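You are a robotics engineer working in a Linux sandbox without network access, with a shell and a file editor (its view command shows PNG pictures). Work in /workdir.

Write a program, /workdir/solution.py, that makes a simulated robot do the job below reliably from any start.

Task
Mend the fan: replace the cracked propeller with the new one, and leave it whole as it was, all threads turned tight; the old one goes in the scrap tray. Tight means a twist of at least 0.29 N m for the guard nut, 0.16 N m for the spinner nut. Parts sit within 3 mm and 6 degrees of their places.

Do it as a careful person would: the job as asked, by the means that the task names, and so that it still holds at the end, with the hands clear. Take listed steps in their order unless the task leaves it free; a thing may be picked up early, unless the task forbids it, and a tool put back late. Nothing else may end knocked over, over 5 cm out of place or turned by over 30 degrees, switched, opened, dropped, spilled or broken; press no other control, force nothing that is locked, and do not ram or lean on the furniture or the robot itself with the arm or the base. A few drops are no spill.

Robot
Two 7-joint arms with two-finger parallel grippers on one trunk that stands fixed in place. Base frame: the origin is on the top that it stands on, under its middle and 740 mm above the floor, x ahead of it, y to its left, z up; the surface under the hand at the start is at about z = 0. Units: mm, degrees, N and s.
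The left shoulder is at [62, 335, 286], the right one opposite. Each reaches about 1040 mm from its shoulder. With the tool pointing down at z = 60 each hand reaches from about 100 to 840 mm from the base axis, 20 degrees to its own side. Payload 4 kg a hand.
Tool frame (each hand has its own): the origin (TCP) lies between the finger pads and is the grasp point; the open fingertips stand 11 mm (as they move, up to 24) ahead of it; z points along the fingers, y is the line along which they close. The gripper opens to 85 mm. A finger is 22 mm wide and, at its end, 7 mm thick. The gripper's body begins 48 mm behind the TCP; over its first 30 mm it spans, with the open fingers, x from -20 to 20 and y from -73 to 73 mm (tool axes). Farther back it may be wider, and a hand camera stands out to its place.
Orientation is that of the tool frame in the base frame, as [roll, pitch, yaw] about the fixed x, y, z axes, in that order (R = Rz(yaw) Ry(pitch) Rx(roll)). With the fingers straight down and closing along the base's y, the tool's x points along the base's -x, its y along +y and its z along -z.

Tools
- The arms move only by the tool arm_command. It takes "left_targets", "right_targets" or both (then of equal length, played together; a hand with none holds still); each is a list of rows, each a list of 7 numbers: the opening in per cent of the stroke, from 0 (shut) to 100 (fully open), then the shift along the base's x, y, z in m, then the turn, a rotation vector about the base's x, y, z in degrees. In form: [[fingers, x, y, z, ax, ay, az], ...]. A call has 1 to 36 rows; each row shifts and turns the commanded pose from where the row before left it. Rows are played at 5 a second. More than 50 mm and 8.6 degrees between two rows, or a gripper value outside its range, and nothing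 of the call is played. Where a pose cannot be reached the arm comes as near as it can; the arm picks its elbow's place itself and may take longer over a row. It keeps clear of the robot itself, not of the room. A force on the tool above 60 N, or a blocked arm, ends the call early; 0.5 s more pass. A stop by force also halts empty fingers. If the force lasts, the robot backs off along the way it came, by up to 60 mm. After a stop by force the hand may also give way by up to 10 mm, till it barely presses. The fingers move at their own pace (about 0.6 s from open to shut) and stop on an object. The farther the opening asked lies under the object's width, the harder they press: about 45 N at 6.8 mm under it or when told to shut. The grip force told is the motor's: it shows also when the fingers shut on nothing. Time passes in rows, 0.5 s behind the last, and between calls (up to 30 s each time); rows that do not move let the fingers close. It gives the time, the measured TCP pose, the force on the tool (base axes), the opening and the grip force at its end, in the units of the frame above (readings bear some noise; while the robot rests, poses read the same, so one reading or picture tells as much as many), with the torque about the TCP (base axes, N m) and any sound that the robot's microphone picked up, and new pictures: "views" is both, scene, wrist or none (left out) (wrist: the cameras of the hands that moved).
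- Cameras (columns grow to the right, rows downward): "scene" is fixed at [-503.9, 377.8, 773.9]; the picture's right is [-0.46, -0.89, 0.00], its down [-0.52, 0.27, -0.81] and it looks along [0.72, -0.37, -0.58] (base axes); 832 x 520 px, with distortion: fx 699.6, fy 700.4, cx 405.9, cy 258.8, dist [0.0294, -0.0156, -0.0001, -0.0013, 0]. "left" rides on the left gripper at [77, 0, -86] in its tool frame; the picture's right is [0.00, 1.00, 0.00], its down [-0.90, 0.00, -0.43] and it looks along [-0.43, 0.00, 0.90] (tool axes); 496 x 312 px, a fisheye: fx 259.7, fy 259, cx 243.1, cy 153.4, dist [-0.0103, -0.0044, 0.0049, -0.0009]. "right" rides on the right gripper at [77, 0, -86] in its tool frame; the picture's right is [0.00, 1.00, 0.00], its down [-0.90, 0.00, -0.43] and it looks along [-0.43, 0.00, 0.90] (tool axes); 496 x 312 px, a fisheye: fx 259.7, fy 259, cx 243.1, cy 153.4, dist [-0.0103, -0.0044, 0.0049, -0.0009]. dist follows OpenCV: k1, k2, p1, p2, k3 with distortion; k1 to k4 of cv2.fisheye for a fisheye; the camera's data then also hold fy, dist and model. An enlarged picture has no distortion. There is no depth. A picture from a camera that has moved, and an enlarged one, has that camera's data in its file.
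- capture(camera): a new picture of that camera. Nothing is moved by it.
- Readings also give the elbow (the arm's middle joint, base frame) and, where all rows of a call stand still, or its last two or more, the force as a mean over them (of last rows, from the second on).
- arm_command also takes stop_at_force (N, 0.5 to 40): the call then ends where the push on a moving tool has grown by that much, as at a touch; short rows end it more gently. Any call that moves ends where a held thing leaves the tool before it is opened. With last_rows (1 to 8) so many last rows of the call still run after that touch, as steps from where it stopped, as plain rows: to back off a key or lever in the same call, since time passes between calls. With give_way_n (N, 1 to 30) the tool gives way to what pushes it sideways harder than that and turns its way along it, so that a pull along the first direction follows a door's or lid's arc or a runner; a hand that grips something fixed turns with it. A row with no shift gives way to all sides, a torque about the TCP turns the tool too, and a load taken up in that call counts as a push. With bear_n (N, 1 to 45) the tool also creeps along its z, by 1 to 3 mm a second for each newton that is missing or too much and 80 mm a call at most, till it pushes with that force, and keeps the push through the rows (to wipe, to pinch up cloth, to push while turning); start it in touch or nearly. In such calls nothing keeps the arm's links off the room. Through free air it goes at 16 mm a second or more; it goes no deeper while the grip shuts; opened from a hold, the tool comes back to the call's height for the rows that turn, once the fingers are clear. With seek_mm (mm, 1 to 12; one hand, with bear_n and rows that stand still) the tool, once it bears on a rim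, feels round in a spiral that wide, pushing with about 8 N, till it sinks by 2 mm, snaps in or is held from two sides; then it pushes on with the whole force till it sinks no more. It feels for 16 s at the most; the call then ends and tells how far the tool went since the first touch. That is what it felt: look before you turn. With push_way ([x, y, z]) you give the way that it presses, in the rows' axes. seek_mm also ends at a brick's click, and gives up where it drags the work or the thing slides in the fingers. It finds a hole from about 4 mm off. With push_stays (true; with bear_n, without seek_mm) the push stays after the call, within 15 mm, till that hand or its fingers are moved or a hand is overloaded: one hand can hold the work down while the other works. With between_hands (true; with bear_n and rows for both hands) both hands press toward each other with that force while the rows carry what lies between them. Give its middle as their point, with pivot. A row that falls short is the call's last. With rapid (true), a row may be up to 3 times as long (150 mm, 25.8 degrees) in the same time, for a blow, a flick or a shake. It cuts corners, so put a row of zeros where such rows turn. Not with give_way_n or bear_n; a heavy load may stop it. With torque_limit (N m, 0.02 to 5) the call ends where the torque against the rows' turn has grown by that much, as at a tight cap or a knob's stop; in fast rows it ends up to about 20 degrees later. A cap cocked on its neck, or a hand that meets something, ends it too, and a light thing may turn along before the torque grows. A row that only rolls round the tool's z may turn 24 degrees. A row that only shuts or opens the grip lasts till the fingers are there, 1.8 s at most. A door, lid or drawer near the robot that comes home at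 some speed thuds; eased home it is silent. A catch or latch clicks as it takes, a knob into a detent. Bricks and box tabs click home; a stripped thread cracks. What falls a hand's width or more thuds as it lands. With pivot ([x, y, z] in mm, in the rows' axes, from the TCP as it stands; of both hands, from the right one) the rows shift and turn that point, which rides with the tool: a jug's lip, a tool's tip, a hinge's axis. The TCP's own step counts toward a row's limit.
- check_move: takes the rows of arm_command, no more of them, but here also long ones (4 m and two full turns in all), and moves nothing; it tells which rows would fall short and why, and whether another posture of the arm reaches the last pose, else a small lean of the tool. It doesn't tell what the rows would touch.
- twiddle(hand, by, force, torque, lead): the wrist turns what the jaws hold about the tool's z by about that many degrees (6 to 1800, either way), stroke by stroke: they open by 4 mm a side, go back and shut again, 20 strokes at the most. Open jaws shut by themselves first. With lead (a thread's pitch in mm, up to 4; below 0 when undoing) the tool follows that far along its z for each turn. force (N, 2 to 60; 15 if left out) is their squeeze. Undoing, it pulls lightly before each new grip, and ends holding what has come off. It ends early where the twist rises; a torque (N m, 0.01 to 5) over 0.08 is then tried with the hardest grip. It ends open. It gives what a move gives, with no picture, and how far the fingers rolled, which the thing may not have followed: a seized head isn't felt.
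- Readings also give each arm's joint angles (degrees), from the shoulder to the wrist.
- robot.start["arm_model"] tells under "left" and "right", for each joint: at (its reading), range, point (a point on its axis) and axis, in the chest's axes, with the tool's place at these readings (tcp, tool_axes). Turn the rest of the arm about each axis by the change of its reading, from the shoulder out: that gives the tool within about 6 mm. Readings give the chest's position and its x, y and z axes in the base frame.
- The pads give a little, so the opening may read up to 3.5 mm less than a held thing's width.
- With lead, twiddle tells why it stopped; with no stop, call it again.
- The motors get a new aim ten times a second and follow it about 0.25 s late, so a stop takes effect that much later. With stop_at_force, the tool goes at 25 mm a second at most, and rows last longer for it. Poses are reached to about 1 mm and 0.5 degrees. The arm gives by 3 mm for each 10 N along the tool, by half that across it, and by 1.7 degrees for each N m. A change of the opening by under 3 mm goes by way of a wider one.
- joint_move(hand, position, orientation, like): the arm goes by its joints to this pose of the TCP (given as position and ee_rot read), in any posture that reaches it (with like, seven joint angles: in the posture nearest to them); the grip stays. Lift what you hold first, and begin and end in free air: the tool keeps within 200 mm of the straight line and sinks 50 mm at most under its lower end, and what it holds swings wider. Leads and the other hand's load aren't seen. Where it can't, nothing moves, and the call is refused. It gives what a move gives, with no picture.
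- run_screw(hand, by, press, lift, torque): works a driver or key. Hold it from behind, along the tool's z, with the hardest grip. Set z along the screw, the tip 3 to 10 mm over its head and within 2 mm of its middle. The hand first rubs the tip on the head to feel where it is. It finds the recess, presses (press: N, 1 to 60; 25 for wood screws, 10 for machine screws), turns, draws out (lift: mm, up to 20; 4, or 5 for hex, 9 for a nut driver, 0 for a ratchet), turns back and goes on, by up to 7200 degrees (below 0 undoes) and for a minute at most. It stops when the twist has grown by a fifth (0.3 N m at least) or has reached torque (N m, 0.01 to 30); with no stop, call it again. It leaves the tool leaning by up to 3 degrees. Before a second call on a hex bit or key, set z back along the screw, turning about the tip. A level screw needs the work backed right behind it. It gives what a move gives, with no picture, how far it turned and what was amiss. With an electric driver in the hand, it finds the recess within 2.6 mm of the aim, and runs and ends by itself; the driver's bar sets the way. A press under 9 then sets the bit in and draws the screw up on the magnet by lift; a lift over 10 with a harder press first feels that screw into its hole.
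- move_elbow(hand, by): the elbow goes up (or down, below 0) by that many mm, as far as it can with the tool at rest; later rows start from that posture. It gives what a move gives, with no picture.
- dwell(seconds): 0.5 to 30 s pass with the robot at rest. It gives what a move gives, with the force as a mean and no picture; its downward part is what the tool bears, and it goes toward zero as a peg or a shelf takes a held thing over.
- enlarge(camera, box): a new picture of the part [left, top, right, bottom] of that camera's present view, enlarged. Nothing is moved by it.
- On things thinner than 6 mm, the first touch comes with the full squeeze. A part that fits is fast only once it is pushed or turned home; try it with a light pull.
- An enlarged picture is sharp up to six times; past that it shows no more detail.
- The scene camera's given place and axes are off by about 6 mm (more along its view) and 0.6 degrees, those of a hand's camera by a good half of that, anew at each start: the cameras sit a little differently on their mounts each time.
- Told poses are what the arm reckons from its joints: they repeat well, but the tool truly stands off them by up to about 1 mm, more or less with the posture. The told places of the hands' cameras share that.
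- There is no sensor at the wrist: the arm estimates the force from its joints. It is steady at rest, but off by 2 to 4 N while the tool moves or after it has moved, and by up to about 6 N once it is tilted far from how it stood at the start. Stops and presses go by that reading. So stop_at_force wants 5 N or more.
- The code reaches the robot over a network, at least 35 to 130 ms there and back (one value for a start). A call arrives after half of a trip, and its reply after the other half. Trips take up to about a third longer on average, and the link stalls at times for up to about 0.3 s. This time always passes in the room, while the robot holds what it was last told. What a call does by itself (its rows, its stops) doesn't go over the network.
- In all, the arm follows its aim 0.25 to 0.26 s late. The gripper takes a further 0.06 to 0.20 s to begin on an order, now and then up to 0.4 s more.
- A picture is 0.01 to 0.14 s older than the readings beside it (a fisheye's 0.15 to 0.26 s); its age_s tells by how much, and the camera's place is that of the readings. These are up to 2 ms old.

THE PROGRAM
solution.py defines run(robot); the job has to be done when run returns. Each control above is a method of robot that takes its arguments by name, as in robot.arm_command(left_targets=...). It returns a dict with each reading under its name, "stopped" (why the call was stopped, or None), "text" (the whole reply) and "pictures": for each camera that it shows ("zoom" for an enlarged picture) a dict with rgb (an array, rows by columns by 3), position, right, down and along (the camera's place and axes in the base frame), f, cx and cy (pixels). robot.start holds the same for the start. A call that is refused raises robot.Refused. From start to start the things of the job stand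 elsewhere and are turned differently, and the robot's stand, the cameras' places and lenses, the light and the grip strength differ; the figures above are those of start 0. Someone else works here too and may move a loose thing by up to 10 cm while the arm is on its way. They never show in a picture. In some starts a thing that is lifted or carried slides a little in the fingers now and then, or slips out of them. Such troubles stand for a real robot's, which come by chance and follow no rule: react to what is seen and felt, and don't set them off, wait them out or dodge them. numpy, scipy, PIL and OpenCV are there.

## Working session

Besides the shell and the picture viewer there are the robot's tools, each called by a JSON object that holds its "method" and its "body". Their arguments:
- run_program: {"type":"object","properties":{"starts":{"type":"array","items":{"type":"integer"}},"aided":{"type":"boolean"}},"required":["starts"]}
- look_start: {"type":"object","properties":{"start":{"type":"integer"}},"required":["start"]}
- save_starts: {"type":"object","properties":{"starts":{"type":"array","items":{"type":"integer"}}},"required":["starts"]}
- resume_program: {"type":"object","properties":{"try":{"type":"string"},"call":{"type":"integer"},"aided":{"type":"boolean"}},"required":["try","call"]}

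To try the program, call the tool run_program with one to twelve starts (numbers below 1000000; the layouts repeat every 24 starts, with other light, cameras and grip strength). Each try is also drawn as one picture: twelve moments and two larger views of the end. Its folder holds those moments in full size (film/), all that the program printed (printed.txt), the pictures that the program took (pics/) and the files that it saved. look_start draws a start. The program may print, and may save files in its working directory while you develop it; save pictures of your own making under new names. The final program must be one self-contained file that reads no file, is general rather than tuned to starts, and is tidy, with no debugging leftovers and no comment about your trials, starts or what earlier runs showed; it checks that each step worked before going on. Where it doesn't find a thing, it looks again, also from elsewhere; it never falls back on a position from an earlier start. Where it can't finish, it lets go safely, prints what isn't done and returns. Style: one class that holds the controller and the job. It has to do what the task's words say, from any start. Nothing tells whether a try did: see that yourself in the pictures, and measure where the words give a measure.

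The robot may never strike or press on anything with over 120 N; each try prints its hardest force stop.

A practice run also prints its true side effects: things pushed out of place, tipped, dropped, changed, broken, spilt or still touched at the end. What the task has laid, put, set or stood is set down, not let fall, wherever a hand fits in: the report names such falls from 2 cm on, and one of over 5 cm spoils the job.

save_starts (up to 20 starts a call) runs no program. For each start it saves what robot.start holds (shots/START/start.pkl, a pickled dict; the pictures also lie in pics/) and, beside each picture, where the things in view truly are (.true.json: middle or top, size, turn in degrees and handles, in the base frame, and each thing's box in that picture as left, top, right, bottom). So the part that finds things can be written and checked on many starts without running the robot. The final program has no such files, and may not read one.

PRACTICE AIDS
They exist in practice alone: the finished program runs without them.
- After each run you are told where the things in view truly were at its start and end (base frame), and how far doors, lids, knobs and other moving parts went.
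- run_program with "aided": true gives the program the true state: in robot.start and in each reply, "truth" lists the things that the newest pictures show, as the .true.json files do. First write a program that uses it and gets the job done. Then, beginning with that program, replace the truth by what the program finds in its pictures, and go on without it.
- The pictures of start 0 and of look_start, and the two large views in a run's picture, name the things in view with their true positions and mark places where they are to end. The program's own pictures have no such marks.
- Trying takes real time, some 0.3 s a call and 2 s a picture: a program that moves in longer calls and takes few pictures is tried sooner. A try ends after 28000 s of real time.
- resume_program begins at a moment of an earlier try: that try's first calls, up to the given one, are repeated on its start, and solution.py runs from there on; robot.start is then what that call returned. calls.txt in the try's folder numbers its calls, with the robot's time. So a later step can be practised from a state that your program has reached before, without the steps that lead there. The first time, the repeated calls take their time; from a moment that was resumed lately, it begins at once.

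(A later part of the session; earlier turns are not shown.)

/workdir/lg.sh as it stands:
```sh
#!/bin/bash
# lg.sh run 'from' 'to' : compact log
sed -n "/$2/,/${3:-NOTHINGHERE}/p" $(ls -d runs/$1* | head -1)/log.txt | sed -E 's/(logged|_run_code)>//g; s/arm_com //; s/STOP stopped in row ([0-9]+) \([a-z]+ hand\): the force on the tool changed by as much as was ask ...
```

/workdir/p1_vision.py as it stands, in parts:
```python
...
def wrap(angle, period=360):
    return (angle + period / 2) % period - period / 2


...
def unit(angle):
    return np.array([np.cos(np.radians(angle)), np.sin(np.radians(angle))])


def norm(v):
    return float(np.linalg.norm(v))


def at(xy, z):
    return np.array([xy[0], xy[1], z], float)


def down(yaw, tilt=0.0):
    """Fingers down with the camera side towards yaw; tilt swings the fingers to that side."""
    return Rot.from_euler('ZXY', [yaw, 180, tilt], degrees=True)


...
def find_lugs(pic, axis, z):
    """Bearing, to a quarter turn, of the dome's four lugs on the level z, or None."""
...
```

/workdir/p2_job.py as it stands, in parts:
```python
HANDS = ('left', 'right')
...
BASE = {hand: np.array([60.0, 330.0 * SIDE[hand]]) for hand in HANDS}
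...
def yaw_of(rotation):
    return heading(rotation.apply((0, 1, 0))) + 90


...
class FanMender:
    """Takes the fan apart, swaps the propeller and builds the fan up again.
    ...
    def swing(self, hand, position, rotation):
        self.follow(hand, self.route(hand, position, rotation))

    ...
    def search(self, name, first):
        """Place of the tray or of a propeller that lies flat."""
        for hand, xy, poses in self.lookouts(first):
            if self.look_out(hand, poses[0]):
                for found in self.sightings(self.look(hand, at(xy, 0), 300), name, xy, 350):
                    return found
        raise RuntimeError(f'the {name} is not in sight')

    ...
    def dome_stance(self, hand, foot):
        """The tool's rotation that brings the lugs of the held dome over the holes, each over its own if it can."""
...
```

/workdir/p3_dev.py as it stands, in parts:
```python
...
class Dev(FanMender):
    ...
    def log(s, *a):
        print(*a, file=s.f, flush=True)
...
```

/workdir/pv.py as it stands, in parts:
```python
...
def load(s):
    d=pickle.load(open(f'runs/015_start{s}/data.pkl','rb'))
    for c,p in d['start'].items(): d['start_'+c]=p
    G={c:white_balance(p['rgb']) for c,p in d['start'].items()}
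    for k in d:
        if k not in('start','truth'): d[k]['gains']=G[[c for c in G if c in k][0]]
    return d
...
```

```bash
cd /workdir; ./sm.sh 034_start88 240 | cut -c1-220; W=170 ./lg.sh 034_start88 'put the dome on' 'put the pin 1' | grep -v -E 'settle|enlarge' | cut -c1-170 | head -60
```

```text
== put the dome on call 256
    272 l put_on>fit>fly>move  p [214.8, 545.1, 327.5] r [179.6, -0.8, 54.2] w 0.0 q [-23, -8, 27, 109, 4, 77, -5] STOP stopped in row 8 (left hand): the held thing left the tool; the commanded pose is now the measured o
!!!!! the dome slipped from the fingers
== recover the dome call 273
   located dome ('left', ([213.13, 547.28,  60.34])) | true ['[212, 548, 33] 27 t0']
== put the dome on call 279
== put the pin 1 on call 310
== put the pin 2 on call 325
== put the pin 3 on call 339
== put the pin 4 on call 356
== look the fan over call 373
== scrap the old propeller call 376
== clear the hands call 381
== clear the hands call 382
===== put the dome on wall 25786 t 772.8 call 256
   chose left 0 [30,12]
257 t=774.9 r rise>move  p [159.9,149.9,323.7] r [-179.9,0.1,-51.6] F [1.1,1.1,0.2] w 42.1 q [86,25,12,72,-5,84,-126]  
258 t=778.1 r rest>swing  p [340.1,-330.8,430.6] r [-179.9,0.3,0.2] F [2.2,1.2,0.3] w 42.1 q [66,-11,54,89,9,97,-11]  
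259 t=781.9 joint_m r fly>rest  p [340.1,-330.4,429.9] r [179.9,-0.2,-0.1] F [0.7,1.4,-0.4] w 42.1 q [1,-5,1,88,0,96,0]  
260 t=783.7 l put_on>pick_up>fly  p [215.8,544.5,255.0] r [-180.0,-0.3,53.7] F [-2.5,0.7,-0.8] w 61.6 q [-25,-4,28,120,2,63,-2]  
261 t=785.3 l fly>move  p [216.6,545.1,119.9] r [-180.0,-0.2,53.7] F [-0.5,0.1,-0.1] w 61.6 q [-31,14,28,135,-12,33,14]  
266 t=790.6 l advance>move {'saf': 6} p [215.9,544.9,74.0] r [-179.9,0.2,53.9] F [-1.2,0.7,-1.3] w 61.6 q [-38,22,21,138,-20,22,22]  
269 t=794.0 l close_on>grip  p [215.8,545.1,74.7] r [179.9,-0.1,54.0] F [-1.9,2.6,3.3] w 42.1 q [-38,22,21,138,-21,22,23]  
   load dome [ 0.34 -0.   74.7 ] foot [216.17 545.41   0.  ]
270 t=795.5 l lift>move  p [215.9,545.5,86.2] r [180.0,-0.2,53.9] F [-1.5,1.7,-1.4] w 42.1 q [-36,20,23,138,-18,25,20]  
      + held [-1.9  0.2 42.2] tilt 0 at [215.0,544.0,44.0]
271 capture left look>look pic 32
272 t=797.8 l fly>move  p [214.8,545.1,327.5] r [179.6,-0.8,54.2] F [-1.0,0.7,-0.6] w 0.0 q [-23,-8,27,109,4,77,-5] STOP stopped in row 8 (left hand): the held thing left
      + held [ -3.4  -6.  294.4] tilt 0 at [212.0,548.0,33.0]
273 t=799.4 l check_load>grip  p [215.0,545.0,327.1] r [179.7,-0.8,54.2] F [-0.9,0.9,-0.1] w 62.4 q [-23,-8,27,109,4,77,-5]  
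!!!!! the dome slipped from the fingers
===== recover the dome wall 25814 t 799.4 call 273
274 t=800.6 l look_out>fly  p [216.7,545.0,329.7] r [-179.8,-5.7,54.2] F [0.0,1.6,-1.7] w 85.3 q [-23,-12,25,112,6,73,-8]  
276 t=803.2 l look_out>fly  p [326.3,545.1,329.2] r [-179.9,-5.8,-6.1] F [0.0,1.7,-1.4] w 85.3 q [-14,1,30,102,-5,74,51]  
   located dome ('left',array([213.13,547.28, 60.34]))
278 t=806.0 l look_out>fly  p [180.3,499.5,319.3] r [-179.7,-12.1,54.9] F [-1.7,1.4,-1.4] w 85.3 q [-30,-25,13,123,9,70,-15]  
===== put the dome on wall 25824 t 806.0 call 279
   chose left 0 [30,12]
280 t=808.0 l put_on>pick_up>fly  p [212.8,546.2,214.4] r [-179.9,0.3,54.7] F [-0.6,1.6,-1.7] w 62.4 q [-29,1,27,125,0,55,1]  
281 t=809.4 l fly>move  p [213.0,546.6,119.2] r [180.0,0.1,54.7] F [-1.6,1.9,-1.3] w 62.4 q [-34,14,26,135,-11,33,13]  
285 t=813.6 l advance>move {'saf': 6} p [213.3,549.8,73.8] r [180.0,0.1,54.7] F [-1.0,0.7,-1.8] w 62.4 q [-40,22,20,138,-19,22,21]  
287 t=816.4 l close_on>grip  p [213.7,549.8,75.0] r [180.0,0.0,54.6] F [0.9,-0.2,2.0] w 42.1 q [-40,22,20,138,-19,23,21]  
   load dome [-0.1 -0.  75. ] foot [213.37 549.91   0.  ]
288 t=817.8 l lift>move  p [213.5,549.8,87.2] r [-179.9,0.0,54.7] F [0.3,1.6,-1.8] w 42.1 q [-38,20,22,137,-17,26,19]  
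      + held [-2.3 -0.1 42.2] tilt 0 at [212.0,548.0,45.0]
289 capture left look>look pic 37
290 t=820.2 l fly>move  p [212.9,550.3,364.8] r [180.0,0.0,54.8] F [-0.7,1.1,-3.3] w 42.1 q [-26,-8,25,102,3,85,-4]  
      + held [-2.4  0.6 42.8] tilt 0 at [212.0,548.0,322.0]
291 t=824.5 l put_on>fit>fly  p [160.4,148.4,329.7] r [-179.9,0.1,-61.5] F [-0.8,1.0,-2.8] w 41.6 q [22,-16,-27,113,-7,81,14]  
      + held [-2.   0.5 42.7] tilt 0 at [159.0,150.0,287.0]
292 t=826.1 l fly>move  p [160.7,148.3,206.7] r [-179.9,0.1,-61.4] F [-1.7,0.1,-1.3] w 41.6 q [22,-6,-34,132,-4,54,8]  
      + held [-1.8 -0.1 42.7] tilt 0 at [160.0,150.0,164.0]
293 t=828.0 l advance>move {'saf': 6} p [160.9,148.4,185.3] r [-179.9,0.2,-61.4] F [0.9,0.8,-1.6] w 41.6 q [22,-3,-36,135,-2,48,4] TOUCH7 
      + held [-1.7  0.1 42.3] tilt 0 at [160.0,150.0,143.0]
294 t=829.0 l advance>move {'saf': 6} p [161.0,148.2,185.3] r [-179.9,0.1,-61.4] F [0.2,0.0,-2.0] w 41.6 q [22,-3,-36,135,-2,48,5] TOUCH2 
      + held [-2.   0.1 42.3] tilt 0 at [160.0,150.0,143.0]
295 t=846.3 l put_on>fit {'bear_n': 10,'seek_mm': 6} p [155.9,150.0,184.6] r [-179.9,0.0,-61.5] F [-2.0,0.6,5.5] w 41.6 q [23,-4,-36,135,-3,48,4]  ['the left tool went si
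      + held [-2.2 -0.1 41.6] tilt 0 at [155.0,152.0,143.0]
296 t=847.2 l advance>move {'saf': 6} p [155.7,150.4,184.6] r [-179.9,0.2,-61.4] F [-0.9,-0.3,-1.2] w 41.6 q [23,-4,-36,135,-3,48,4] TOUCH2 
      + held [-2.1  0.8 41.6] tilt 0 at [154.0,152.0,143.0]
      + held [-2.5  0.7 42.1] tilt 0 at [159.0,151.0,165.0]
298 t=850.5 l advance>move {'saf': 6} p [160.9,148.4,184.6] r [-179.9,-0.1,-61.7] F [-2.7,0.7,-2.3] w 41.6 q [23,-3,-35,135,-2,48,5] TOUCH7 
      + held [-1.9  0.1 41.6] tilt 0 at [160.0,150.0,143.0]
299 t=851.5 l advance>move {'saf': 6} p [160.8,148.4,184.6] r [-179.9,-0.1,-61.7] F [-0.7,1.9,2.5] w 41.6 q [23,-3,-35,135,-2,48,5] TOUCH2 
      + held [-2.7 -0.5 41.6] tilt 0 at [160.0,151.0,143.0]
300 t=868.8 l put_on>fit {'bear_n': 10,'seek_mm': 6} p [155.2,149.9,184.5] r [-179.9,-0.2,-61.7] F [-2.3,-1.7,4.0] w 41.6 q [24,-4,-35,135,-3,48,5]  ['the left tool went 
      + held [-2.6  0.1 41.5] tilt 0 at [154.0,152.0,143.0]
301 t=869.7 l advance>move {'saf': 6} p [154.7,150.3,184.5] r [-179.9,-0.1,-61.7] F [-0.9,1.5,-1.1] w 41.6 q [24,-4,-35,135,-3,48,5] TOUCH2 
      + held [-2.4  0.8 41.5] tilt 0 at [153.0,152.0,143.0]
      + held [-2.3 -0.1 41.7] tilt 0 at [160.0,152.0,165.0]
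      + held [-3.   0.5 42.1] tilt 0 at [159.0,151.0,165.0]
304 t=874.1 l advance>move {'saf': 6} p [160.9,148.2,184.5] r [-179.9,0.0,-61.6] F [-1.2,0.6,-3.4] w 41.6 q [23,-3,-35,135,-2,48,5] TOUCH7 
      + held [-2.   0.  41.5] tilt 0 at [160.0,150.0,143.0]
305 t=875.1 l advance>move {'saf': 6} p [160.9,148.3,184.5] r [-179.9,0.0,-61.5] F [-1.0,1.9,2.7] w 41.6 q [23,-3,-35,135,-2,48,5] TOUCH2 
```

```bash
cd /workdir && for r in 88 90 98; do echo "--- $r"; awk '/===== put the dome on/{f=1} /===== put the pin 1/{f=0} f' runs/034_start$r/log.txt | grep -A1 -E 'capture|====|!!!|seek_mm|let_go>grip' | grep -v '^--' | sed -E 's/ q \[[^]]*\]//; s/\| (rim|new|crack|scrap|spinner|thrust|torch)[^|]*//g; s/\* (rim|new|crack|scrap|spinner|thrust|torch)[^|]*//' | grep -E 'capture|domed|!!!|seek' | cut -c1-330; grep '   fit ' runs/034_start$r/log.txt; done; grep -E 'capture.*dome_stance' runs/034_start{88,90,98,85,87}/log.txt | awk '{print $1,$NF}'
```

```text
--- 88
271 capture left put_on>dome_stance>look>look pic 32
      | domed w [215, 544, 44] 25 t0 
!!!!! the dome slipped from the fingers
289 capture left put_on>dome_stance>look>look pic 37
      | domed w [212, 548, 45] 27 t0 
295 t=846.3 arm_com l _run_code>logged>put_on>fit {'bear_n': 10, 'seek_mm': 6} p [155.9, 150.0, 184.6] r [-179.9, 0.0, -61.5] F [-2.0, 0.6, 5.5] w 41.6  ['the left tool went since the first touch: [-5.5, 2.1, -0.6]']
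300 t=868.8 arm_com l _run_code>logged>put_on>fit {'bear_n': 10, 'seek_mm': 6} p [155.2, 149.9, 184.5] r [-179.9, -0.2, -61.7] F [-2.3, -1.7, 4.0] w 41.6  ['the left tool went since the first touch: [-6.0, 1.8, 0.0]']
306 t=892.4 arm_com l _run_code>logged>put_on>fit {'bear_n': 10, 'seek_mm': 6} p [164.4, 143.3, 183.0] r [-175.5, 1.9, -58.2] F [-2.0, 6.8, 10.0] w 41.3  ['the left tool went since the first touch: [2.7, -5.0, -1.6]']
   fit [-0.48  1.52 -5.19 -0.04  0.68  0.37] [160.89 148.99] -45.197976151399835
   fit [ 2.2  -1.22 -0.42 -0.19  0.06 -0.12] [159.12 150.76] 44.89905557798014
--- 90
274 capture left put_on>dome_stance>look>look pic 32
      | domed w [160, 580, 45] 49 t0 
281 t=845.6 arm_com l _run_code>logged>put_on>fit {'bear_n': 10, 'seek_mm': 6} p [163.4, 43.9, 185.2] r [178.1, 0.0, -72.1] F [2.3, 1.3, 6.3] w 40.3  ['the left tool went since the first touch: [2.3, -5.8, -2.9]']
288 t=869.7 arm_com l _run_code>logged>put_on>fit {'bear_n': 10, 'seek_mm': 6} p [162.2, 55.8, 187.4] r [-179.9, -0.2, -70.7] F [-1.5, 1.1, 4.8] w 40.3  ['the left tool went since the first touch: [1.2, 6.8, -0.3]']
293 t=891.8 arm_com l _run_code>logged>put_on>fit {'bear_n': 10, 'seek_mm': 6} p [167.6, 49.9, 185.6] r [179.7, -0.4, -71.8] F [-4.5, 4.0, 8.4] w 40.3  ['the left tool went since the first touch: [6.8, 0.3, -1.9]']
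!!!!! the dome does not go into its place
316 capture left put_on>dome_stance>look>look pic 35
      | domed w [159, 580, 44] 53 t0 
   fit [ 0.21  3.61  0.68 -0.23 -0.11  0.09] [160.7   49.97] -44.77707942826044
   fit [ 3.42  1.91  1.31 -0.12  0.31  0.01] [160.13  50.35] 44.783215165273326
--- 98
301 capture left put_on>dome_stance>look>look pic 40
      | domed w [476, -84, 45] -64 t0 
307 t=873.8 arm_com l _run_code>logged>put_on>fit {'bear_n': 10, 'seek_mm': 6} p [161.5, 54.8, 189.1] r [179.9, 0.0, -71.1] F [-3.3, -1.4, 7.6] w 40.4  ['the left tool went since the first touch: [0.8, 5.8, -0.7]']
314 t=897.7 arm_com l _run_code>logged>put_on>fit {'bear_n': 10, 'seek_mm': 6} p [162.0, 55.7, 188.4] r [179.8, 0.0, -71.1] F [-0.9, 0.7, 7.9] w 40.4  ['the left tool went since the first touch: [1.9, 6.2, -0.7]']
319 t=919.9 arm_com l _run_code>logged>put_on>fit {'bear_n': 10, 'seek_mm': 6} p [165.3, 51.7, 184.9] r [-179.5, -0.3, -72.2] F [0.6, 2.7, 12.1] w 40.4  ['the left tool went since the first touch: [4.5, 2.9, -3.4]']
!!!!! the dome does not go into its place
341 capture left put_on>dome_stance>look>look pic 43
      | domed w [475, -86, 45] -60 t0 
348 t=966.3 arm_com l _run_code>logged>put_on>fit {'bear_n': 10, 'seek_mm': 6} p [159.4, 50.6, 183.7] r [-179.5, 0.2, -76.3] F [0.8, 2.3, 1.1] w 40.8 STOP stopped in row 2 (left hand): it sank and bears again, or is held from two sides; the commanded pose is now the measured one ['the left tool went since the first touch: [-0.5,
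354 t=981.0 arm_com l _run_code>logged>put_on>fit {'bear_n': 10, 'seek_mm': 6} p [160.0, 50.5, 183.1] r [-179.5, 0.0, -75.3] F [-0.8, 0.2, 1.1] w 40.4 STOP stopped in row 2 (left hand): it sank and bears again, or is held from two sides; the commanded pose is now the measured one ['the left tool went since the first touch: [-0.7
360 t=993.5 arm_com l _run_code>logged>put_on>fit {'bear_n': 10, 'seek_mm': 6} p [159.2, 50.3, 182.7] r [-179.5, -0.3, -74.6] F [0.0, -0.5, 0.1] w 40.4 STOP stopped in row 2 (left hand): it sank and bears again, or is held from two sides; the commanded pose is now the measured one ['the left tool went since the first touch: [-0.
!!!!! the dome does not go into its place
382 capture left put_on>dome_stance>look>look pic 46
      | domed w [476, -85, 44] -60 t0 
   fit [-0.46  1.52 -5.73  0.06  0.17  0.21] [160.5   49.73] 44.721794154609555
   fit [ 1.85  0.58  0.88 -0.05  0.17 -0.11] [159.4   50.83] 45.10890911063735
runs/034_start88/log.txt:271 32
runs/034_start88/log.txt:289 37
runs/034_start90/log.txt:274 32
runs/034_start90/log.txt:316 35
runs/034_start98/log.txt:301 40
runs/034_start98/log.txt:341 43
runs/034_start98/log.txt:382 46
runs/034_start85/log.txt:264 32
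runs/034_start87/log.txt:269 32
```

```bash
cd /workdir && cat > t22.py <<'E'
import pickle,glob,sys,re
exec(open('p1_vision.py').read()+open('p2_job.py').read())
def cases():
    for d in sorted(glob.glob('runs/0[23]*')):
        try: L=open(d+'/log.txt').read().split('\n')
        except OSError: continue
        for i,l in enumerate(L):
            m=re.match(r'\d+ capture (\w+) .*dome_stance.* pic (\d+)',l)
            if not m: continue
            t=re.search(r'domed w \[(-?\d+), (-?\d+), (-?\d+)\] (-?\d+) t(\d+)',L[i+1])
            f=[k for k in L[max(0,i-6):i] if k.startswith('   load dome')]
            if not t or not f: continue
            n=int(m.group(2)); pic=pickle.load(open(f'{d}/look{n:03d}.pkl','rb')); pic['rgb']=cv2.imread(f'{d}/look{n:03d}.png')[...,::-1]
            foot=np.array([float(v) for v in re.search(r'\[(.*?)\]',f[-1]).group(1).split()])
            p,R=pic['pose']; held=p+R.apply(foot)
            yield d[5:],n,m.group(1),pic,held,float(t.group(4))+45,yaw_of(R),np.array([float(v) for v in t.groups()[:3]])
if __name__=='__main__':
    for d,n,h,pic,held,true,yaw,c in cases():
        l=find_lugs(pic,held[:2],held[2]+4)
        print(d,n,h[0],'rel %.0f'%wrap(true-yaw,90),'err',None if l is None else '%.1f'%wrap(l-true,90),end=' | ')
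E
python3 t22.py
```

```text
023_start45 31 r rel -15 err 0.0 | 023_start54 32 l rel 33 err -1.0 | 023_start64 32 l rel 16 err 0.0 | 026_start55 56 l rel 32 err -0.5 | 027_start21 33 r rel 44 err 0.5 | 027_start21 40 r rel -32 err 0.5 | 027_start21 48 r rel -33 err -1.5 | 027_start21 53 r rel -37 err 0.0 | 027_start6 33 r rel -35 err 0.0 | 027_start6 38 r rel -31 err -0.5 | 027_start7 61 r rel -16 err 1.0 | 027_start7 64 r rel -29 err 0.0 | 028_start13 72 r rel -16 err 1.0 | 028_start16 24 l rel 18 err 0.0 | 028_start16 29 l rel -32 err 0.5 | 028_start16 37 r rel -40 err -1.0 | 028_start16 46 l rel 38 err -1.0 | 028_start21 27 r rel -33 err 0.0 | 028_start21 32 r rel -14 err 0.5 | 028_start6 24 l rel 17 err -1.5 | 028_start6 29 l rel 30 err -1.0 | 028_start6 34 l rel -15 err 0.0 | 028_start6 42 l rel 39 err 0.0 | 029_start10 68 l rel 15 err 0.0 | 029_start16 31 l rel 42 err -0.5 | 029_start16 36 l rel 16 err 0.0 | 029_start16 41 l rel -40 err -0.5 | 029_start21 24 r rel 45 err 0.0 | 029_start21 29 r rel 24 err 0.0 | 029_start21 34 r rel 24 err 1.0 | 029_start4 79 l rel 25 err 1.0 | 029_start6 24 r rel 7 err 0.5 | 029_start6 29 r rel -30 err 0.0 | 029_start6 32 r rel -20 err 0.0 | 029_start6 37 r rel 17 err 0.0 | 034_start101 31 l rel 26 err 0.0 | 034_start104 40 l rel 26 err 0.5 | 034_start105 32 l rel 30 err 1.0 | 034_start85 32 r rel -16 err 0.5 | 034_start87 32 l rel 32 err 0.5 | 034_start88 32 l rel 16 err -1.0 | 034_start88 37 l rel 17 err -1.0 | 034_start90 32 l rel 25 err 0.5 | 034_start90 35 l rel 30 err 0.0 | 034_start91 36 r rel -15 err 0.5 | 034_start93 31 r rel -15 err 0.0 | 034_start94 32 l rel 16 err 0.0 | 034_start98 40 l rel 26 err 0.0 | 034_start98 43 l rel 30 err -0.5 | 034_start98 46 l rel 30 err -1.0 | 
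```

```bash
cd /workdir && grep -E 'capture.*inspect' runs/034_start{88,85}/log.txt | awk '{print $1,$NF}'; python3 - <<'E'
import cv2,numpy as np
a=cv2.imread('/workdir/runs/034_start88/look043.png'); b=cv2.imread('/workdir/runs/034_start85/look038.png'); c=cv2.imread('/workdir/runs/034_start88/look037.png')
cv2.imwrite('/workdir/m.png',np.hstack([a,b,c]))
E
for r in 88 85 90; do grep -E 'fit>pushed_home|pushed_home' runs/034_start$r/log.txt | grep "'stop_at_force': 18" | sed -E 's/.* p \[([^]]*)\].* F \[([^]]*)\].*/\1 F \2/' | tr '\n' ';'; grep 'load pin' runs/034_start$r/log.txt | tail -4 | awk -F'[][]' '{print $2}' | tr '\n' ';'; echo; done
```

```text
runs/034_start88/log.txt:376 42
runs/034_start85/log.txt:339 37
228.4, 219.0, 134.3 F -0.5, -3.7, 14.2;88.7, 221.0, 134.8 F 0.8, -5.3, 16.1;86.9, 77.2, 133.8 F -0.5, -1.0, 1.6;86.9, 77.2, 133.8 F 0.1, 0.0, 2.2;232.3, 77.7, 133.9 F 1.2, 0.5, 1.9;232.3, 77.7, 133.6 F -0.1, -3.2, 18.1;-4.8 -0.  41.1; 4.54  0.   40.75;-0.65 -0.   39.7 ;-0.15  0.   40.5 ;
232.0, -78.3, 137.4 F -1.6, -0.3, 1.6;232.0, -78.3, 137.4 F -1.3, -0.1, 0.8;87.4, -77.6, 136.9 F -1.5, -0.1, -0.1;87.4, -77.6, 136.9 F -1.1, 0.2, -0.1;90.4, -219.7, 137.7 F -1.0, -0.2, 0.3;90.4, -219.7, 137.7 F -1.5, -0.3, 0.3;232.6, -222.2, 137.4 F -0.8, -0.5, 0.9;232.6, -222.2, 137.4 F -0.8, -0.2, 0.9;-0.47 -0.   40.4 ;-0.59  0.   39.7 ; 4.26  0.   40.89;-0.24  0.   40.4 ;
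228.5, 118.4, 137.9 F -2.5, -1.4, -1.4;228.6, 118.4, 137.9 F -2.4, -0.1, -1.8;87.9, 121.8, 137.6 F -0.7, -2.1, -0.1;87.9, 121.7, 137.6 F -0.8, -2.4, -1.3;87.6, -22.9, 136.5 F -0.9, -0.4, 0.6;87.6, -22.9, 136.5 F -1.0, 0.1, 0.0;232.8, -23.2, 137.0 F -1.9, -2.3, 0.1;232.8, -23.1, 137.0 F -1.9, -2.0, 0.1;-4.17  0.   41.22; 0.11  0.   40.4 ;-0.02 -0.   39.7 ; 0.61 -0.   39.9 ;Traceback (most recent call last):
  File "<stdin>", line 3, in <module>
    return _nx.concatenate(arrs, 1, dtype=dtype, casting=casting)
           ~~~~~~~~~~~~~~~^^^^^^^^^^^^^^^^^^^^^^^^^^^^^^^^^^^^^^^
ValueError: all the input array dimensions except for the concatenation axis must match exactly, but along dimension 0, the array at index 0 has size 496 and the array at index 2 has size 312
```

View /workdir/m.png

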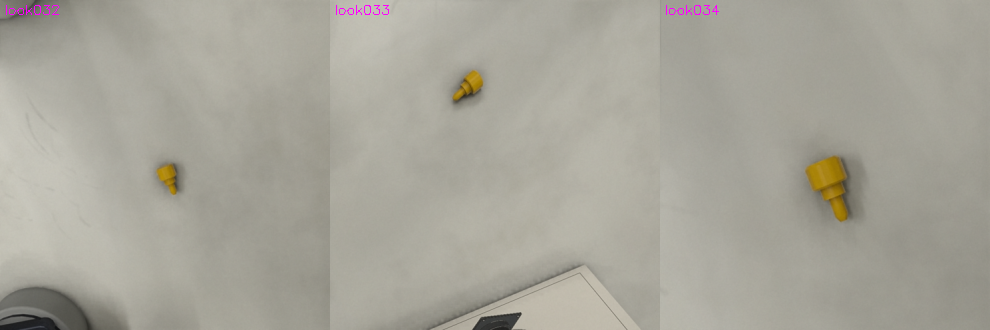

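```bash
cd /workdir && ./sm.sh 034_start98 28 | cut -c1-200 | head -70
```

```text
== find the tray and the new propeller call 28
== take the pin 4 off call 28
   put pin 4 [329.66 -20.19] bias [1.17 0.5  0.  ] astray set()
== take the pin 3 off call 46
   put pin 3 [321.27 -84.32] bias [-0.39  0.45  0.  ] astray set()
== take the pin 2 off call 64
   put pin 2 [220.52 226.17] bias [-0.42  0.82  0.  ] astray set()
== take the pin 1 off call 84
   put pin 1 [249.83 185.35] bias [-0.16  0.17  0.  ] astray set()
== take the dome off call 102
   put dome [475.47 -84.37] bias [-0.44 -0.16 -0.  ] astray set()
== take the spinner nut off call 120
   put spinner nut [275.4 -90. ] bias [1.04 0.32 0.  ] astray set()
== take the washer off call 143
   put washer [240.97 266.26] bias [0.16 0.2  0.  ] astray set()
== take the old propeller off call 160
    173 l take_off>put_down>put_down>fly  p [242.9, -281.7, 261.4] r [179.8, -0.1, -73.3] w 0.0 q [65, 53, -30, 36, 23, 95, -9] STOP stopped in row 13 (left hand): the held thing left the tool; the co
!!!!! the old propeller slipped from the fingers
== recover the old propeller call 174
   located old propeller ('right', ([ 316.63, -135.99,   15.88])) | true ['[312, -129, 13] 174 t0']
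== scrap the old propeller call 188
   put old propeller [ 242.9  -281.79] bias [-0.86  0.03  0.  ] astray set()
== scrap the old propeller call 211
== tighten the guard nut call 217
== put the new propeller on call 227
== put the washer on call 247
== put the spinner nut on call 263
== put the dome on call 290
!!!!! the dome does not go into its place
== set the dome down call 322
   put dome [474.94 -85.67] bias [-0.4  -0.31 -0.  ] astray set()
== put the dome on call 332
!!!!! the dome does not go into its place
== set the dome down call 363
   put dome [476.27 -85.42] bias [ 0.04 -0.69 -0.  ] astray set()
== put the dome on call 372
== put the pin 1 on call 389
== put the pin 2 on call 406
== put the pin 3 on call 421
!!!!! the pin 3 does not stand where it did
== recover the pin 3 call 425
   located pin 3 ('right', ([400.7 ,  71.3 ,  12.51])) | true ['[320, -21, 8] -138 t90', '[397, 73, 8] 75 t90']
    452 l fetch>grip  p [398.3, 58.9, 32.2] r [-180.0, 35.2, -104.8] w 11.2 q [57, 54, 0, 88, 28, 66, 30]  
    454 l fly>fly>straighten>move  p [384.0, 3.9, 200.6] r [-179.8, 0.0, -105.0] w 0.0 q [36, 27, -14, 93, 7, 61, 53] STOP stopped in row 6 (left hand): the held thing left the tool; the commanded pos
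!!!!! the pin 3 slipped from the fingers
== recover the pin 3 call 455
   located pin 3 ('right', ([342.56,  11.86,   9.27])) | true ['[320, -21, 8] -138 t90', '[348, 12, 8] 96 t90']
    472 l fetch>grip  p [340.9, 11.2, 24.6] r [-179.7, 0.0, -58.9] w 17.6 q [41, 41, -10, 110, 14, 30, -3]  
   put pin 3 [ 449.57 -115.76] bias None astray {'pin 3'}
== recover the pin 3 call 481
   located pin 3 ('right', ([ 455.  , -113.85,    5.5 ])) | true ['[320, -21, 8] -138 t90', '[460, -118, 6] 100 t70']
    498 l take_by_shank>grip  p [472.6, -127.3, 24.3] r [180.0, -0.1, -37.2] w 5.6 q [43, 58, -10, 66, 10, 56, -17]  
   put pin 3 [ 369.66 -444.7 ] bias [-0.39  0.45  0.  ] astray set()
== put the pin 3 on call 520
!!!!! the pin 3 does not stand where it did
== recover the pin 3 call 524
   located pin 3 ('right', ([ 361.9 , -447.05,    8.57])) | true ['[320, -21, 8] -138 t90', '[367, -446, 8] 116 t90']
    540 r take_by_shank>grip  p [383.7, -436.4, 24.2] r [180.0, 0.0, -154.0] w 5.2 q [3, 37, 29, 127, -43, 25, -93]  
   put pin 3 [395.31 -49.87] bias [0.42 0.2  0.  ] astray set()
== put the pin 3 on call 562
== put the pin 4 on call 580
!!!!! the pin 4 does not stand where it did
== recover the pin 4 call 584
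   located pin 4 ('right', ([323.36, -24.18,  11.5 ])) | true ['[320, -21, 8] -138 t90']
    600 l fetch>grip  p [327.8, -30.8, 26.7] r [-180.0, 19.8, -47.6] w 16.0 q [44, 54, -15, 83, 11, 65, -14]  
   put pin 4 [176.1  570.47] bias None astray {'pin 4'}
== recover the pin 4 call 609
   located pin 4 ('left', ([176.63, 571.63,   9.48])) | true ['[170, 571, 8] -71 t90']
    623 l take_by_shank>grip  p [154.0, 563.9, 24.2] r [179.9, -0.1, 19.6] w 5.6 q [-62, 31, 8, 143, -35, 8, 84]  
   put pin 4 [ 449.77 -255.16] bias [0.12 1.1  0.  ] astray set()
```

```bash
cd /workdir && python3 - <<'E'
import cv2,numpy as np
a=cv2.imread('/workdir/runs/034_start88/look042.png'); b=cv2.imread('/workdir/runs/034_start85/look037.png'); c=cv2.imread('/workdir/runs/034_start88/look037.png')
cv2.imwrite('/workdir/m.png',np.hstack([a,b,c]))
E
W=200 ./lg.sh 034_start98 '^34[1-9] ' '^363 ' | grep -v -E 'settle' | cut -c1-150 | head -24
```

```text
341 capture left look>look pic 43
342 t=950.5 l fly>move  p [473.9,-84.9,364.8] r [-179.8,0.2,-45.0] F [-2.2,0.2,-1.3] w 40.4 q [42,42,-9,34,6,104,-2]  
      + held [ 1.  -0.6 42.8] tilt 0 at [475.0,-85.0,322.0]
343 t=953.8 l put_on>fit>fly  p [160.0,51.0,295.0] r [-179.9,0.0,-74.6] F [-0.1,0.2,1.3] w 40.4 q [48,0,-22,108,0,71,4]  
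      + held [ 1.   0.3 48. ] tilt 0 at [160.0,50.0,247.0]
344 t=955.2 l fly>move  p [159.6,50.7,206.2] r [-179.9,0.0,-74.6] F [-1.3,-0.7,0.7] w 40.4 q [49,7,-23,120,4,53,0]  
      + held [ 0.8 -0.1 47.2] tilt 0 at [160.0,50.0,159.0]
      + held [ 0.9  0.  47. ] tilt 0 at [161.0,49.0,160.0]
346 t=958.2 l advance>move {'saf': 6} p [160.0,50.8,184.0] r [180.0,0.1,-75.0] F [-0.9,1.0,-1.0] w 40.4 q [50,10,-23,122,5,49,-1] TOUCH7 
      + held [ 0.9  0.2 47. ] tilt 0 at [160.0,50.0,137.0]
347 t=959.2 l advance>move {'saf': 6} p [160.0,50.8,184.0] r [180.0,0.1,-75.0] F [-0.9,1.3,1.0] w 40.4 q [50,10,-23,122,5,49,-1] TOUCH2 
      + held [ 0.9  0.2 47. ] tilt 0 at [160.0,50.0,137.0]
348 t=966.3 l put_on>fit {'bear_n': 10,'seek_mm': 6} p [159.4,50.6,183.7] r [-179.5,0.2,-76.3] F [0.8,2.3,1.1] w 40.8 q [50,10,-24,122,6,49,-1] STOP s
      + held [ 0.9 -0.  46.7] tilt 0 at [160.0,50.0,137.0]
349 t=967.3 l advance>move {'saf': 6} p [159.4,50.6,183.7] r [-179.5,0.3,-76.2] F [0.7,1.9,1.1] w 40.8 q [50,10,-24,122,6,49,-1] TOUCH2 
      + held [ 1.  -0.  46.7] tilt 0 at [160.0,50.0,137.0]
      + held [ 1.4  0.1 46.9] tilt 1 at [160.0,49.0,160.0]
      + held [ 0.9 -0.3 47.7] tilt 1 at [161.0,49.0,159.0]
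352 t=971.2 l advance>move {'saf': 6} p [160.9,49.4,188.8] r [179.9,0.2,-75.0] F [-0.8,-0.8,0.0] w 40.8 q [49,10,-24,122,5,50,-1] TOUCH6 
      + held [ 0.6 -0.1 46.8] tilt 1 at [161.0,49.0,142.0]
353 t=972.2 l advance>move {'saf': 6} p [160.5,49.8,188.3] r [179.9,0.2,-75.0] F [-0.8,-0.3,1.7] w 40.8 q [49,10,-24,122,5,50,-1] TOUCH2 
      + held [ 0.8  0.6 47.3] tilt 1 at [160.0,49.0,141.0]
354 t=981.0 l put_on>fit {'bear_n': 10,'seek_mm': 6} p [160.0,50.5,183.1] r [-179.5,0.0,-75.3] F [-0.8,0.2,1.1] w 40.4 q [50,10,-24,123,6,48,-2] STOP 
      + held [ 0.5  0.5 46.1] tilt 0 at [160.0,50.0,137.0]
```

View /workdir/m.png

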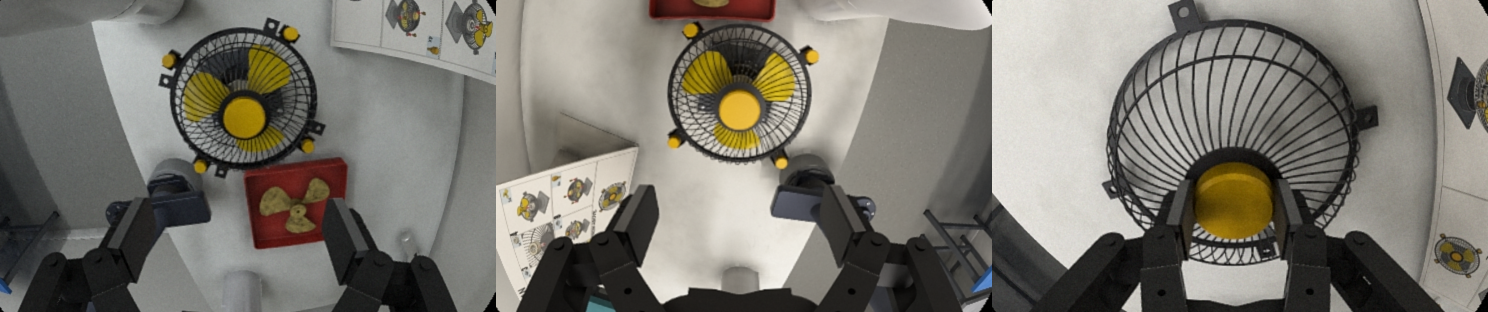

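```bash
cd /workdir && cat > t23.py <<'E'
from t22 import *
out=[]
for d,n,h,pic,held,true,yaw,c in cases():
    L=open(f'runs/{d}/log.txt').read().split('\n')
    i=next(i for i,l in enumerate(L) if re.match(rf'\d+ capture .*dome_stance.* pic {n}$',l))
    w=lambda l:float(re.search(r' w ([\d.]+)',l).group(1))
    w0=w([l for l in L[i-6:i] if ' w ' in l][-1]); later=[l for l in L[i:i+16] if 'advance' in l]
    if later and w(later[0])>30: out.append((round(wrap(true-yaw,30)),w0,w(later[0])))
print(sorted(out))
E
python3 t23.py; W=330 ./lg.sh 034_start109 'put the new propeller on' | grep -v -E 'enlarge|settle' | sed 's/hand out of reach,approached as far as the arm can//; s/ F \[[^]]*\]//' | head -36
```

```text
[(-14, 42.1, 42.1), (-13, 42.1, 41.6), (-5, 41.0, 40.3), (-5, 41.2, 41.2), (-4, 41.0, 41.0), (-4, 41.2, 40.4), (-4, 41.2, 41.2), (0, 40.3, 40.3), (0, 40.3, 40.3), (0, 40.4, 40.4), (0, 40.4, 40.4), (0, 40.5, 40.5), (0, 40.5, 40.5), (1, 40.8, 40.8), (2, 40.8, 40.8), (2, 41.0, 41.0), (7, 41.6, 41.2), (14, 42.0, 41.5), (14, 42.0, 42.0), (14, 42.2, 42.2), (15, 41.9, 41.9), (15, 42.0, 42.0), (15, 42.0, 42.0), (15, 42.1, 42.1)]
===== put the new propeller on wall 25501 t 536.9 call 196
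   chose left 0 [3,24]
197 t=538.6 l fly>move  p [159.6,-149.4,212.2] r [-179.9,-0.1,-101.0] w 47.7 q [59,32,-30,85,17,67,8]  
198 t=541.4 l put_on>pick_up>fly  p [-1.9,-173.6,191.8] r [180.0,0.1,-172.1] w 48.0 q [71,41,-47,83,30,70,51]  
199 t=542.8 l fly>move  p [-2.2,-174.3,86.7] r [-179.9,0.1,-172.0] w 48.0 q [73,48,-41,90,37,56,46]  
!!!!! the new propeller does not stand where it did
===== recover the new propeller wall 25508 t 542.8 call 200
201 t=545.3 l rise>move  p [-2.1,-173.6,323.8] r [-179.9,0.1,-172.0] w 85.2 q [72,35,-49,66,25,89,56]  
202 t=547.1 l look_out>fly  p [-2.2,-174.4,329.8] r [179.9,-6.2,-142.0] w 85.2 q [70,30,-44,70,17,82,32]  
204 t=550.8 l look_out>fly  p [108.1,-174.2,329.7] r [179.9,-6.2,-39.6] w 85.2 q [76,25,-18,72,13,81,-54]  
   located new propeller ('left',array([  20.42,-235.3 ,  14.08]))
206 t=552.8 l look_out>fly  p [-5.3,-183.4,319.8] r [180.0,-12.2,-63.9] w 85.2 q [86,24,-24,78,19,72,-48]  
===== put the new propeller on wall 25521 t 552.8 call 208
   chose left -8 [-6,24]
209 t=556.3 l put_on>pick_up>fly  p [4.4,-207.7,251.3] r [179.9,-2.5,-128.4] w 48.4 q [73,39,-42,71,24,77,15]  ['left : row 10 (row 10: the arm would meet the other arm; short by 2.0 mm and 3.0 degrees)']
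210 t=558.0 l sidestep>move {'saf': 8} p [-4.2,-189.1,251.5] r [179.9,-2.5,-128.3] w 48.4 q [73,36,-43,76,24,75,14]  
!!!!! the left arm did not get through
===== recover the new propeller wall 25526 t 558.0 call 210
211 t=559.5 l rise>move  p [-4.6,-189.6,323.1] r [179.9,-2.6,-128.3] w 85.2 q [74,34,-43,65,22,86,16]  
212 t=560.9 l look_out>fly  p [-9.7,-186.9,330.0] r [-179.9,-6.1,-142.4] w 85.2 q [70,33,-48,68,21,84,29]  
214 t=564.5 l look_out>fly  p [72.5,-138.8,330.1] r [180.0,-6.0,-43.3] w 85.2 q [75,21,-24,79,14,79,-56]  
   located new propeller ('left',array([  19.85,-234.65,  14.31]))
216 t=566.5 l look_out>fly  p [-5.4,-182.9,319.6] r [-179.8,-12.0,-64.0] w 85.2 q [83,24,-29,78,21,73,-50]  
218 t=567.9 l rise>move  p [-5.3,-182.8,323.6] r [-179.9,-12.0,-64.0] w 85.2 q [83,24,-29,77,21,74,-50]  
219 t=571.7 l rest>swing  p [339.9,330.7,429.6] r [179.8,0.0,0.2] w 85.2 q [18,-5,16,89,1,96,-2]  
220 t=573.5 r look_out>fly  p [291.3,-336.6,330.0] r [179.9,-5.8,-1.9] w 85.2 q [10,-16,8,115,3,74,-4]  
222 t=576.5 r rest>swing  p [301.8,-470.0,429.8] r [-179.9,0.0,-30.0] w 85.2 q [-2,-6,25,89,2,96,-3]  
223 t=582.6 l recover>fetch>fly  p [100.8,-197.3,211.7] r [179.8,0.0,172.3] w 60.5 q [72,36,-24,76,15,70,91]  ['left : row 27 (row 27: the arm would meet the other arm; short by 5.0 mm and 1.0 degrees)']
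224 t=584.2 l sidestep>move {'saf': 8} p [107.0,-178.0,212.2] r [-180.0,-0.1,172.4] w 60.5 q [70,34,-24,81,14,68,92]  
!!!!! the left arm did not get through
===== recover the new propeller wall 25552 t 584.2 call 224
225 t=585.9 l rise>move  p [106.5,-178.0,323.7] r [-180.0,-0.1,172.4] w 85.2 q [70,30,-26,66,13,87,94]  
226 t=587.6 l look_out>fly  p [-9.2,-187.7,330.3] r [-179.7,-6.1,172.4] w 85.2 q [80,32,-27,62,8,88,84]  
228 t=592.4 l look_out>fly  p [73.4,-140.1,330.5] r [-179.7,-6.3,-43.8] w 85.2 q [94,19,3,80,4,78,-48]  
   located new propeller ('left',array([  20.19,-234.67,  17.43]))
230 t=594.3 l look_out>fly  p [-5.4,-182.8,320.3] r [-179.6,-12.2,-64.2] w 85.2 q [100,22,-3,78,9,71,-40]  
```

```bash
cd /workdir && cat > probe.py <<'E'

import re
def run(robot):
    m=FanMender(robot); m.fan=np.array([160,-150.])
    for h in HANDS: m.rest(h)
    def probe(target,way,rot,span=120):
        p0,r0=m.aim['left']; a=target+span*at(way,0)
        mid=at(a,330)
        rows=[[55,*((mid-p0)/1000),*(rot*r0.inv()).as_rotvec(degrees=True)],[55,0,0,(a[2]-330)/1000,0,0,0]]+[[55,*(-.005*way),0,0,0,0]]*(span//5)
        t=robot.check_move(left_targets=[[float(v) for v in r] for r in rows])['text']
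        k=re.search(r'row (\d+)',t)
        if not k: return 'ok'
        why=re.search(r'would meet the (\w+)',t)
        n=int(k.group(1))
        return f"{'<' if n<3 else ''}{(n-2)*5-span}{why.group(1)[0] if why else '?'}" , t
    m.swing('left',np.array([200,-120,330.]),down(-90))
    shown=0
    for name,rest in (('A',None),('B',(at(BASE['right']+480*unit(-50),430),down(-50)))):
        if rest: m.swing('right',*rest)
        print(name,m.readings['right_joint angles'])
        for z in (41,130,250):
            out=[]
            for d in (50,90,120):
                for yaw in (d+90,d+180):
                    if abs(wrap(yaw+100))>140: yaw+=180
                    r=probe(at(BASE['right']+80*unit(d),z),unit(d),down(yaw))
                    if r!='ok' and shown<2: print(r[1][:400]); shown+=1
                    out.append(f"d{d} y{wrap(yaw):.0f}: "+(r if r=='ok' else r[0]))
            print(' post z',z,out)
        for tilt in (-15,-22,-35):
            out=[]
            for d in (50,70,90):
                r=probe(at(BASE['right']+50*unit(d),41),unit(d),down(d,tilt) if 0 else down(d+180,-tilt)); out.append(f"d{d} cam-in: "+(r if r=='ok' else r[0]))
            print(' post tilt',tilt,out)
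    for z in (41,250):
        out=[]
        for d in (-60,-90,-110):
            r=probe(at(80*unit(d),z),unit(d),down(d),100); out.append(f"d{d}: "+(r if r=='ok' else r[0]))
        print(' mast z',z,out)
E
cat p1_vision.py p2_job.py probe.py > solution.py
```

```text
(no output)
```

{"method": "run_program", "body": {"starts": [109], "aided": true}}

```text
start 109: the program ran to its end; ended at 23 s after 64 calls; force stops 0; side effects: none; picture: runs/035_start109/film.png
truly, at the start (base frame, mm): lower wire guard middle [160.0, -150.0, 90.0], turned -90.0 degrees; new propeller middle [-12.0, -175.0, 13.0], turned -122.0 degrees; domed wire guard middle [160.0, -150.0, 137.0], turned -90.0 degrees; guard nut middle [160.0, -150.0, 79.0], turned -90.0 degrees; spinner nut middle [160.0, -150.0, 135.0], turned -90.0 degrees; rim pin middle [232.0, -222.0, 111.0], turned -90.0 degrees; rim pin middle [232.0, -78.0, 111.0], turned -90.0 degrees; rim pin middle [88.0, -78.0, 111.0], turned -90.0 degrees; rim pin middle [88.0, -222.0, 111.0], turned -90.0 degrees; cracked propeller middle [157.0, -155.0, 107.0], turned -90.0 degrees; scrap top [238.0, -338.0, 4.0], turned -82.0 degrees; leaflet middle [455.0, 185.0, 133.0], turned -101.0 degrees
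truly, at the end (base frame, mm): lower wire guard middle [160.0, -150.0, 90.0], turned -90.0 degrees; new propeller middle [-12.0, -175.0, 13.0], turned -122.0 degrees; domed wire guard middle [160.0, -150.0, 137.0], turned -90.0 degrees; guard nut middle [160.0, -150.0, 79.0], turned -90.0 degrees; spinner nut middle [160.0, -150.0, 135.0], turned -90.0 degrees; rim pin middle [232.0, -222.0, 111.0], turned -90.0 degrees; rim pin middle [232.0, -78.0, 111.0], turned -90.0 degrees; rim pin middle [88.0, -78.0, 111.0], turned -90.0 degrees; rim pin middle [88.0, -222.0, 111.0], turned -90.0 degrees; cracked propeller middle [157.0, -155.0, 107.0], turned -90.0 degrees; scrap top [238.0, -338.0, 4.0], turned -82.0 degrees; scrap tray middle [238.0, -338.0, 15.0], turned -82.0 degrees; torch middle [530.0, -650.0, 22.0], turned -65.0 degrees
A [7.6, -6.4, 33.1, 89.0, 3.4, 96.4, -4.4]
left hand would fall short: row 17, 18, 19, 20, 21, 22, 23, 24, 25, 26 (row 17: the arm would meet the robot's body; short by 4.0 mm and 0.0 degrees; no clear posture reaches the last pose from here)
left hand would fall short: row 13, 14, 15, 16, 17, 18, 19, 20, 21, 22, 23, 24, 25, 26 (row 13: the arm would meet the robot's body; short by 7.0 mm and 0.0 degrees; no clear posture reaches the last pose from here)
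 post z 41 ['d50 y140: -45r', 'd50 y-130: -65r', 'd90 y-180: -40r', 'd90 y-90: -65r', 'd120 y-150: -40r', 'd120 y-60: -60r']
 post z 130 ['d50 y140: -45r', 'd50 y-130: -70o', 'd90 y-180: -40r', 'd90 y-90: -70o', 'd120 y-150: -40r', 'd120 y-60: -70o']
 post z 250 ['d50 y140: -50o', 'd50 y-130: -50o', 'd90 y-180: -60o', 'd90 y-90: -55o', 'd120 y-150: -55o', 'd120 y-60: -55o']
 post tilt -15 ['d50 cam-in: -65r', 'd70 cam-in: -65r', 'd90 cam-in: -65r']
 post tilt -22 ['d50 cam-in: -50r', 'd70 cam-in: -50r', 'd90 cam-in: -50r']
 post tilt -35 ['d50 cam-in: -25r', 'd70 cam-in: -20r', 'd90 cam-in: -20r']
B [-25.8, 27.7, 49.2, 54.3, -21.4, 105.5, 15.4]
 post z 41 ['d50 y140: -45r', 'd50 y-130: -65r', 'd90 y-180: -40r', 'd90 y-90: -65r', 'd120 y-150: -40r', 'd120 y-60: -60r']
 post z 130 ['d50 y140: -45r', 'd50 y-130: -70o', 'd90 y-180: -40r', 'd90 y-90: -70o', 'd120 y-150: -40r', 'd120 y-60: -70o']
 post z 250 ['d50 y140: -55o', 'd50 y-130: -55o', 'd90 y-180: -55o', 'd90 y-90: -55o', 'd120 y-150: -50o', 'd120 y-60: -50o']
 post tilt -15 ['d50 cam-in: -65r', 'd70 cam-in: -65r', 'd90 cam-in: -65r']
 post tilt -22 ['d50 cam-in: -50r', 'd70 cam-in: -50r', 'd90 cam-in: -50r']
 post tilt -35 ['d50 cam-in: -25r', 'd70 cam-in: -20r', 'd90 cam-in: -20r']
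 mast z 41 ['d-60: ok', 'd-90: ok', 'd-110: ok']
 mast z 250 ['d-60: ok', 'd-90: ok', 'd-110: ok']
```

```bash
cd /workdir && cat > t24.py <<'E'
import glob,re,numpy as np
for d in sorted(glob.glob('runs/0[123]*')):
    try: L=open(d+'/log.txt').read().split('\n')
    except OSError: continue
    last={};held=set();title='';out=[];drop=False
    for l in L:
        if l.startswith('====='): title=l[6:].split(' wall')[0]
        if 'dev drop' in l or 'slipped' in l: drop=True
        if l.startswith('   load'): 
            k={'new':'new pro','old':'cracked','dom':'domed w','spi':'spinner','was':'thrust '}.get(l[8:11]); held.add(k); last.pop(k,None)
        if l.startswith('   put'): held.clear()
        if l.startswith('      *'):
            for t in l[8:].split(' | '):
                m=re.match(r'(.*?) \[(-?\d+), (-?\d+), (-?\d+)\]',t); k=m.group(1); p=np.array([int(v) for v in m.groups()[1:]])
                if k=='rim pin' or k in held or p[2]>50: continue
                if k in last and 8<np.linalg.norm(p-last[k]) and not drop: out.append(f'{k} {last[k][:2]}->{p[:2]} ({np.linalg.norm(p-last[k]):.0f}) in "{title}"')
                last[k]=p
    if out: print(d[5:],out[:3])
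E
python3 t24.py; ls runs | wc -l; grep -l 'put the new propeller on' runs/0[123]*/log.txt | wc -l
```

```text
022_start50 ['new pro [  18 -166]->[  67 -122] (66) in "fit the new propeller"', 'new pro [  67 -122]->[  84 -108] (22) in "fit the new propeller"']
034_start109 ['new pro [ -12 -175]->[  14 -239] (69) in "put the new propeller on"']
107
30
```

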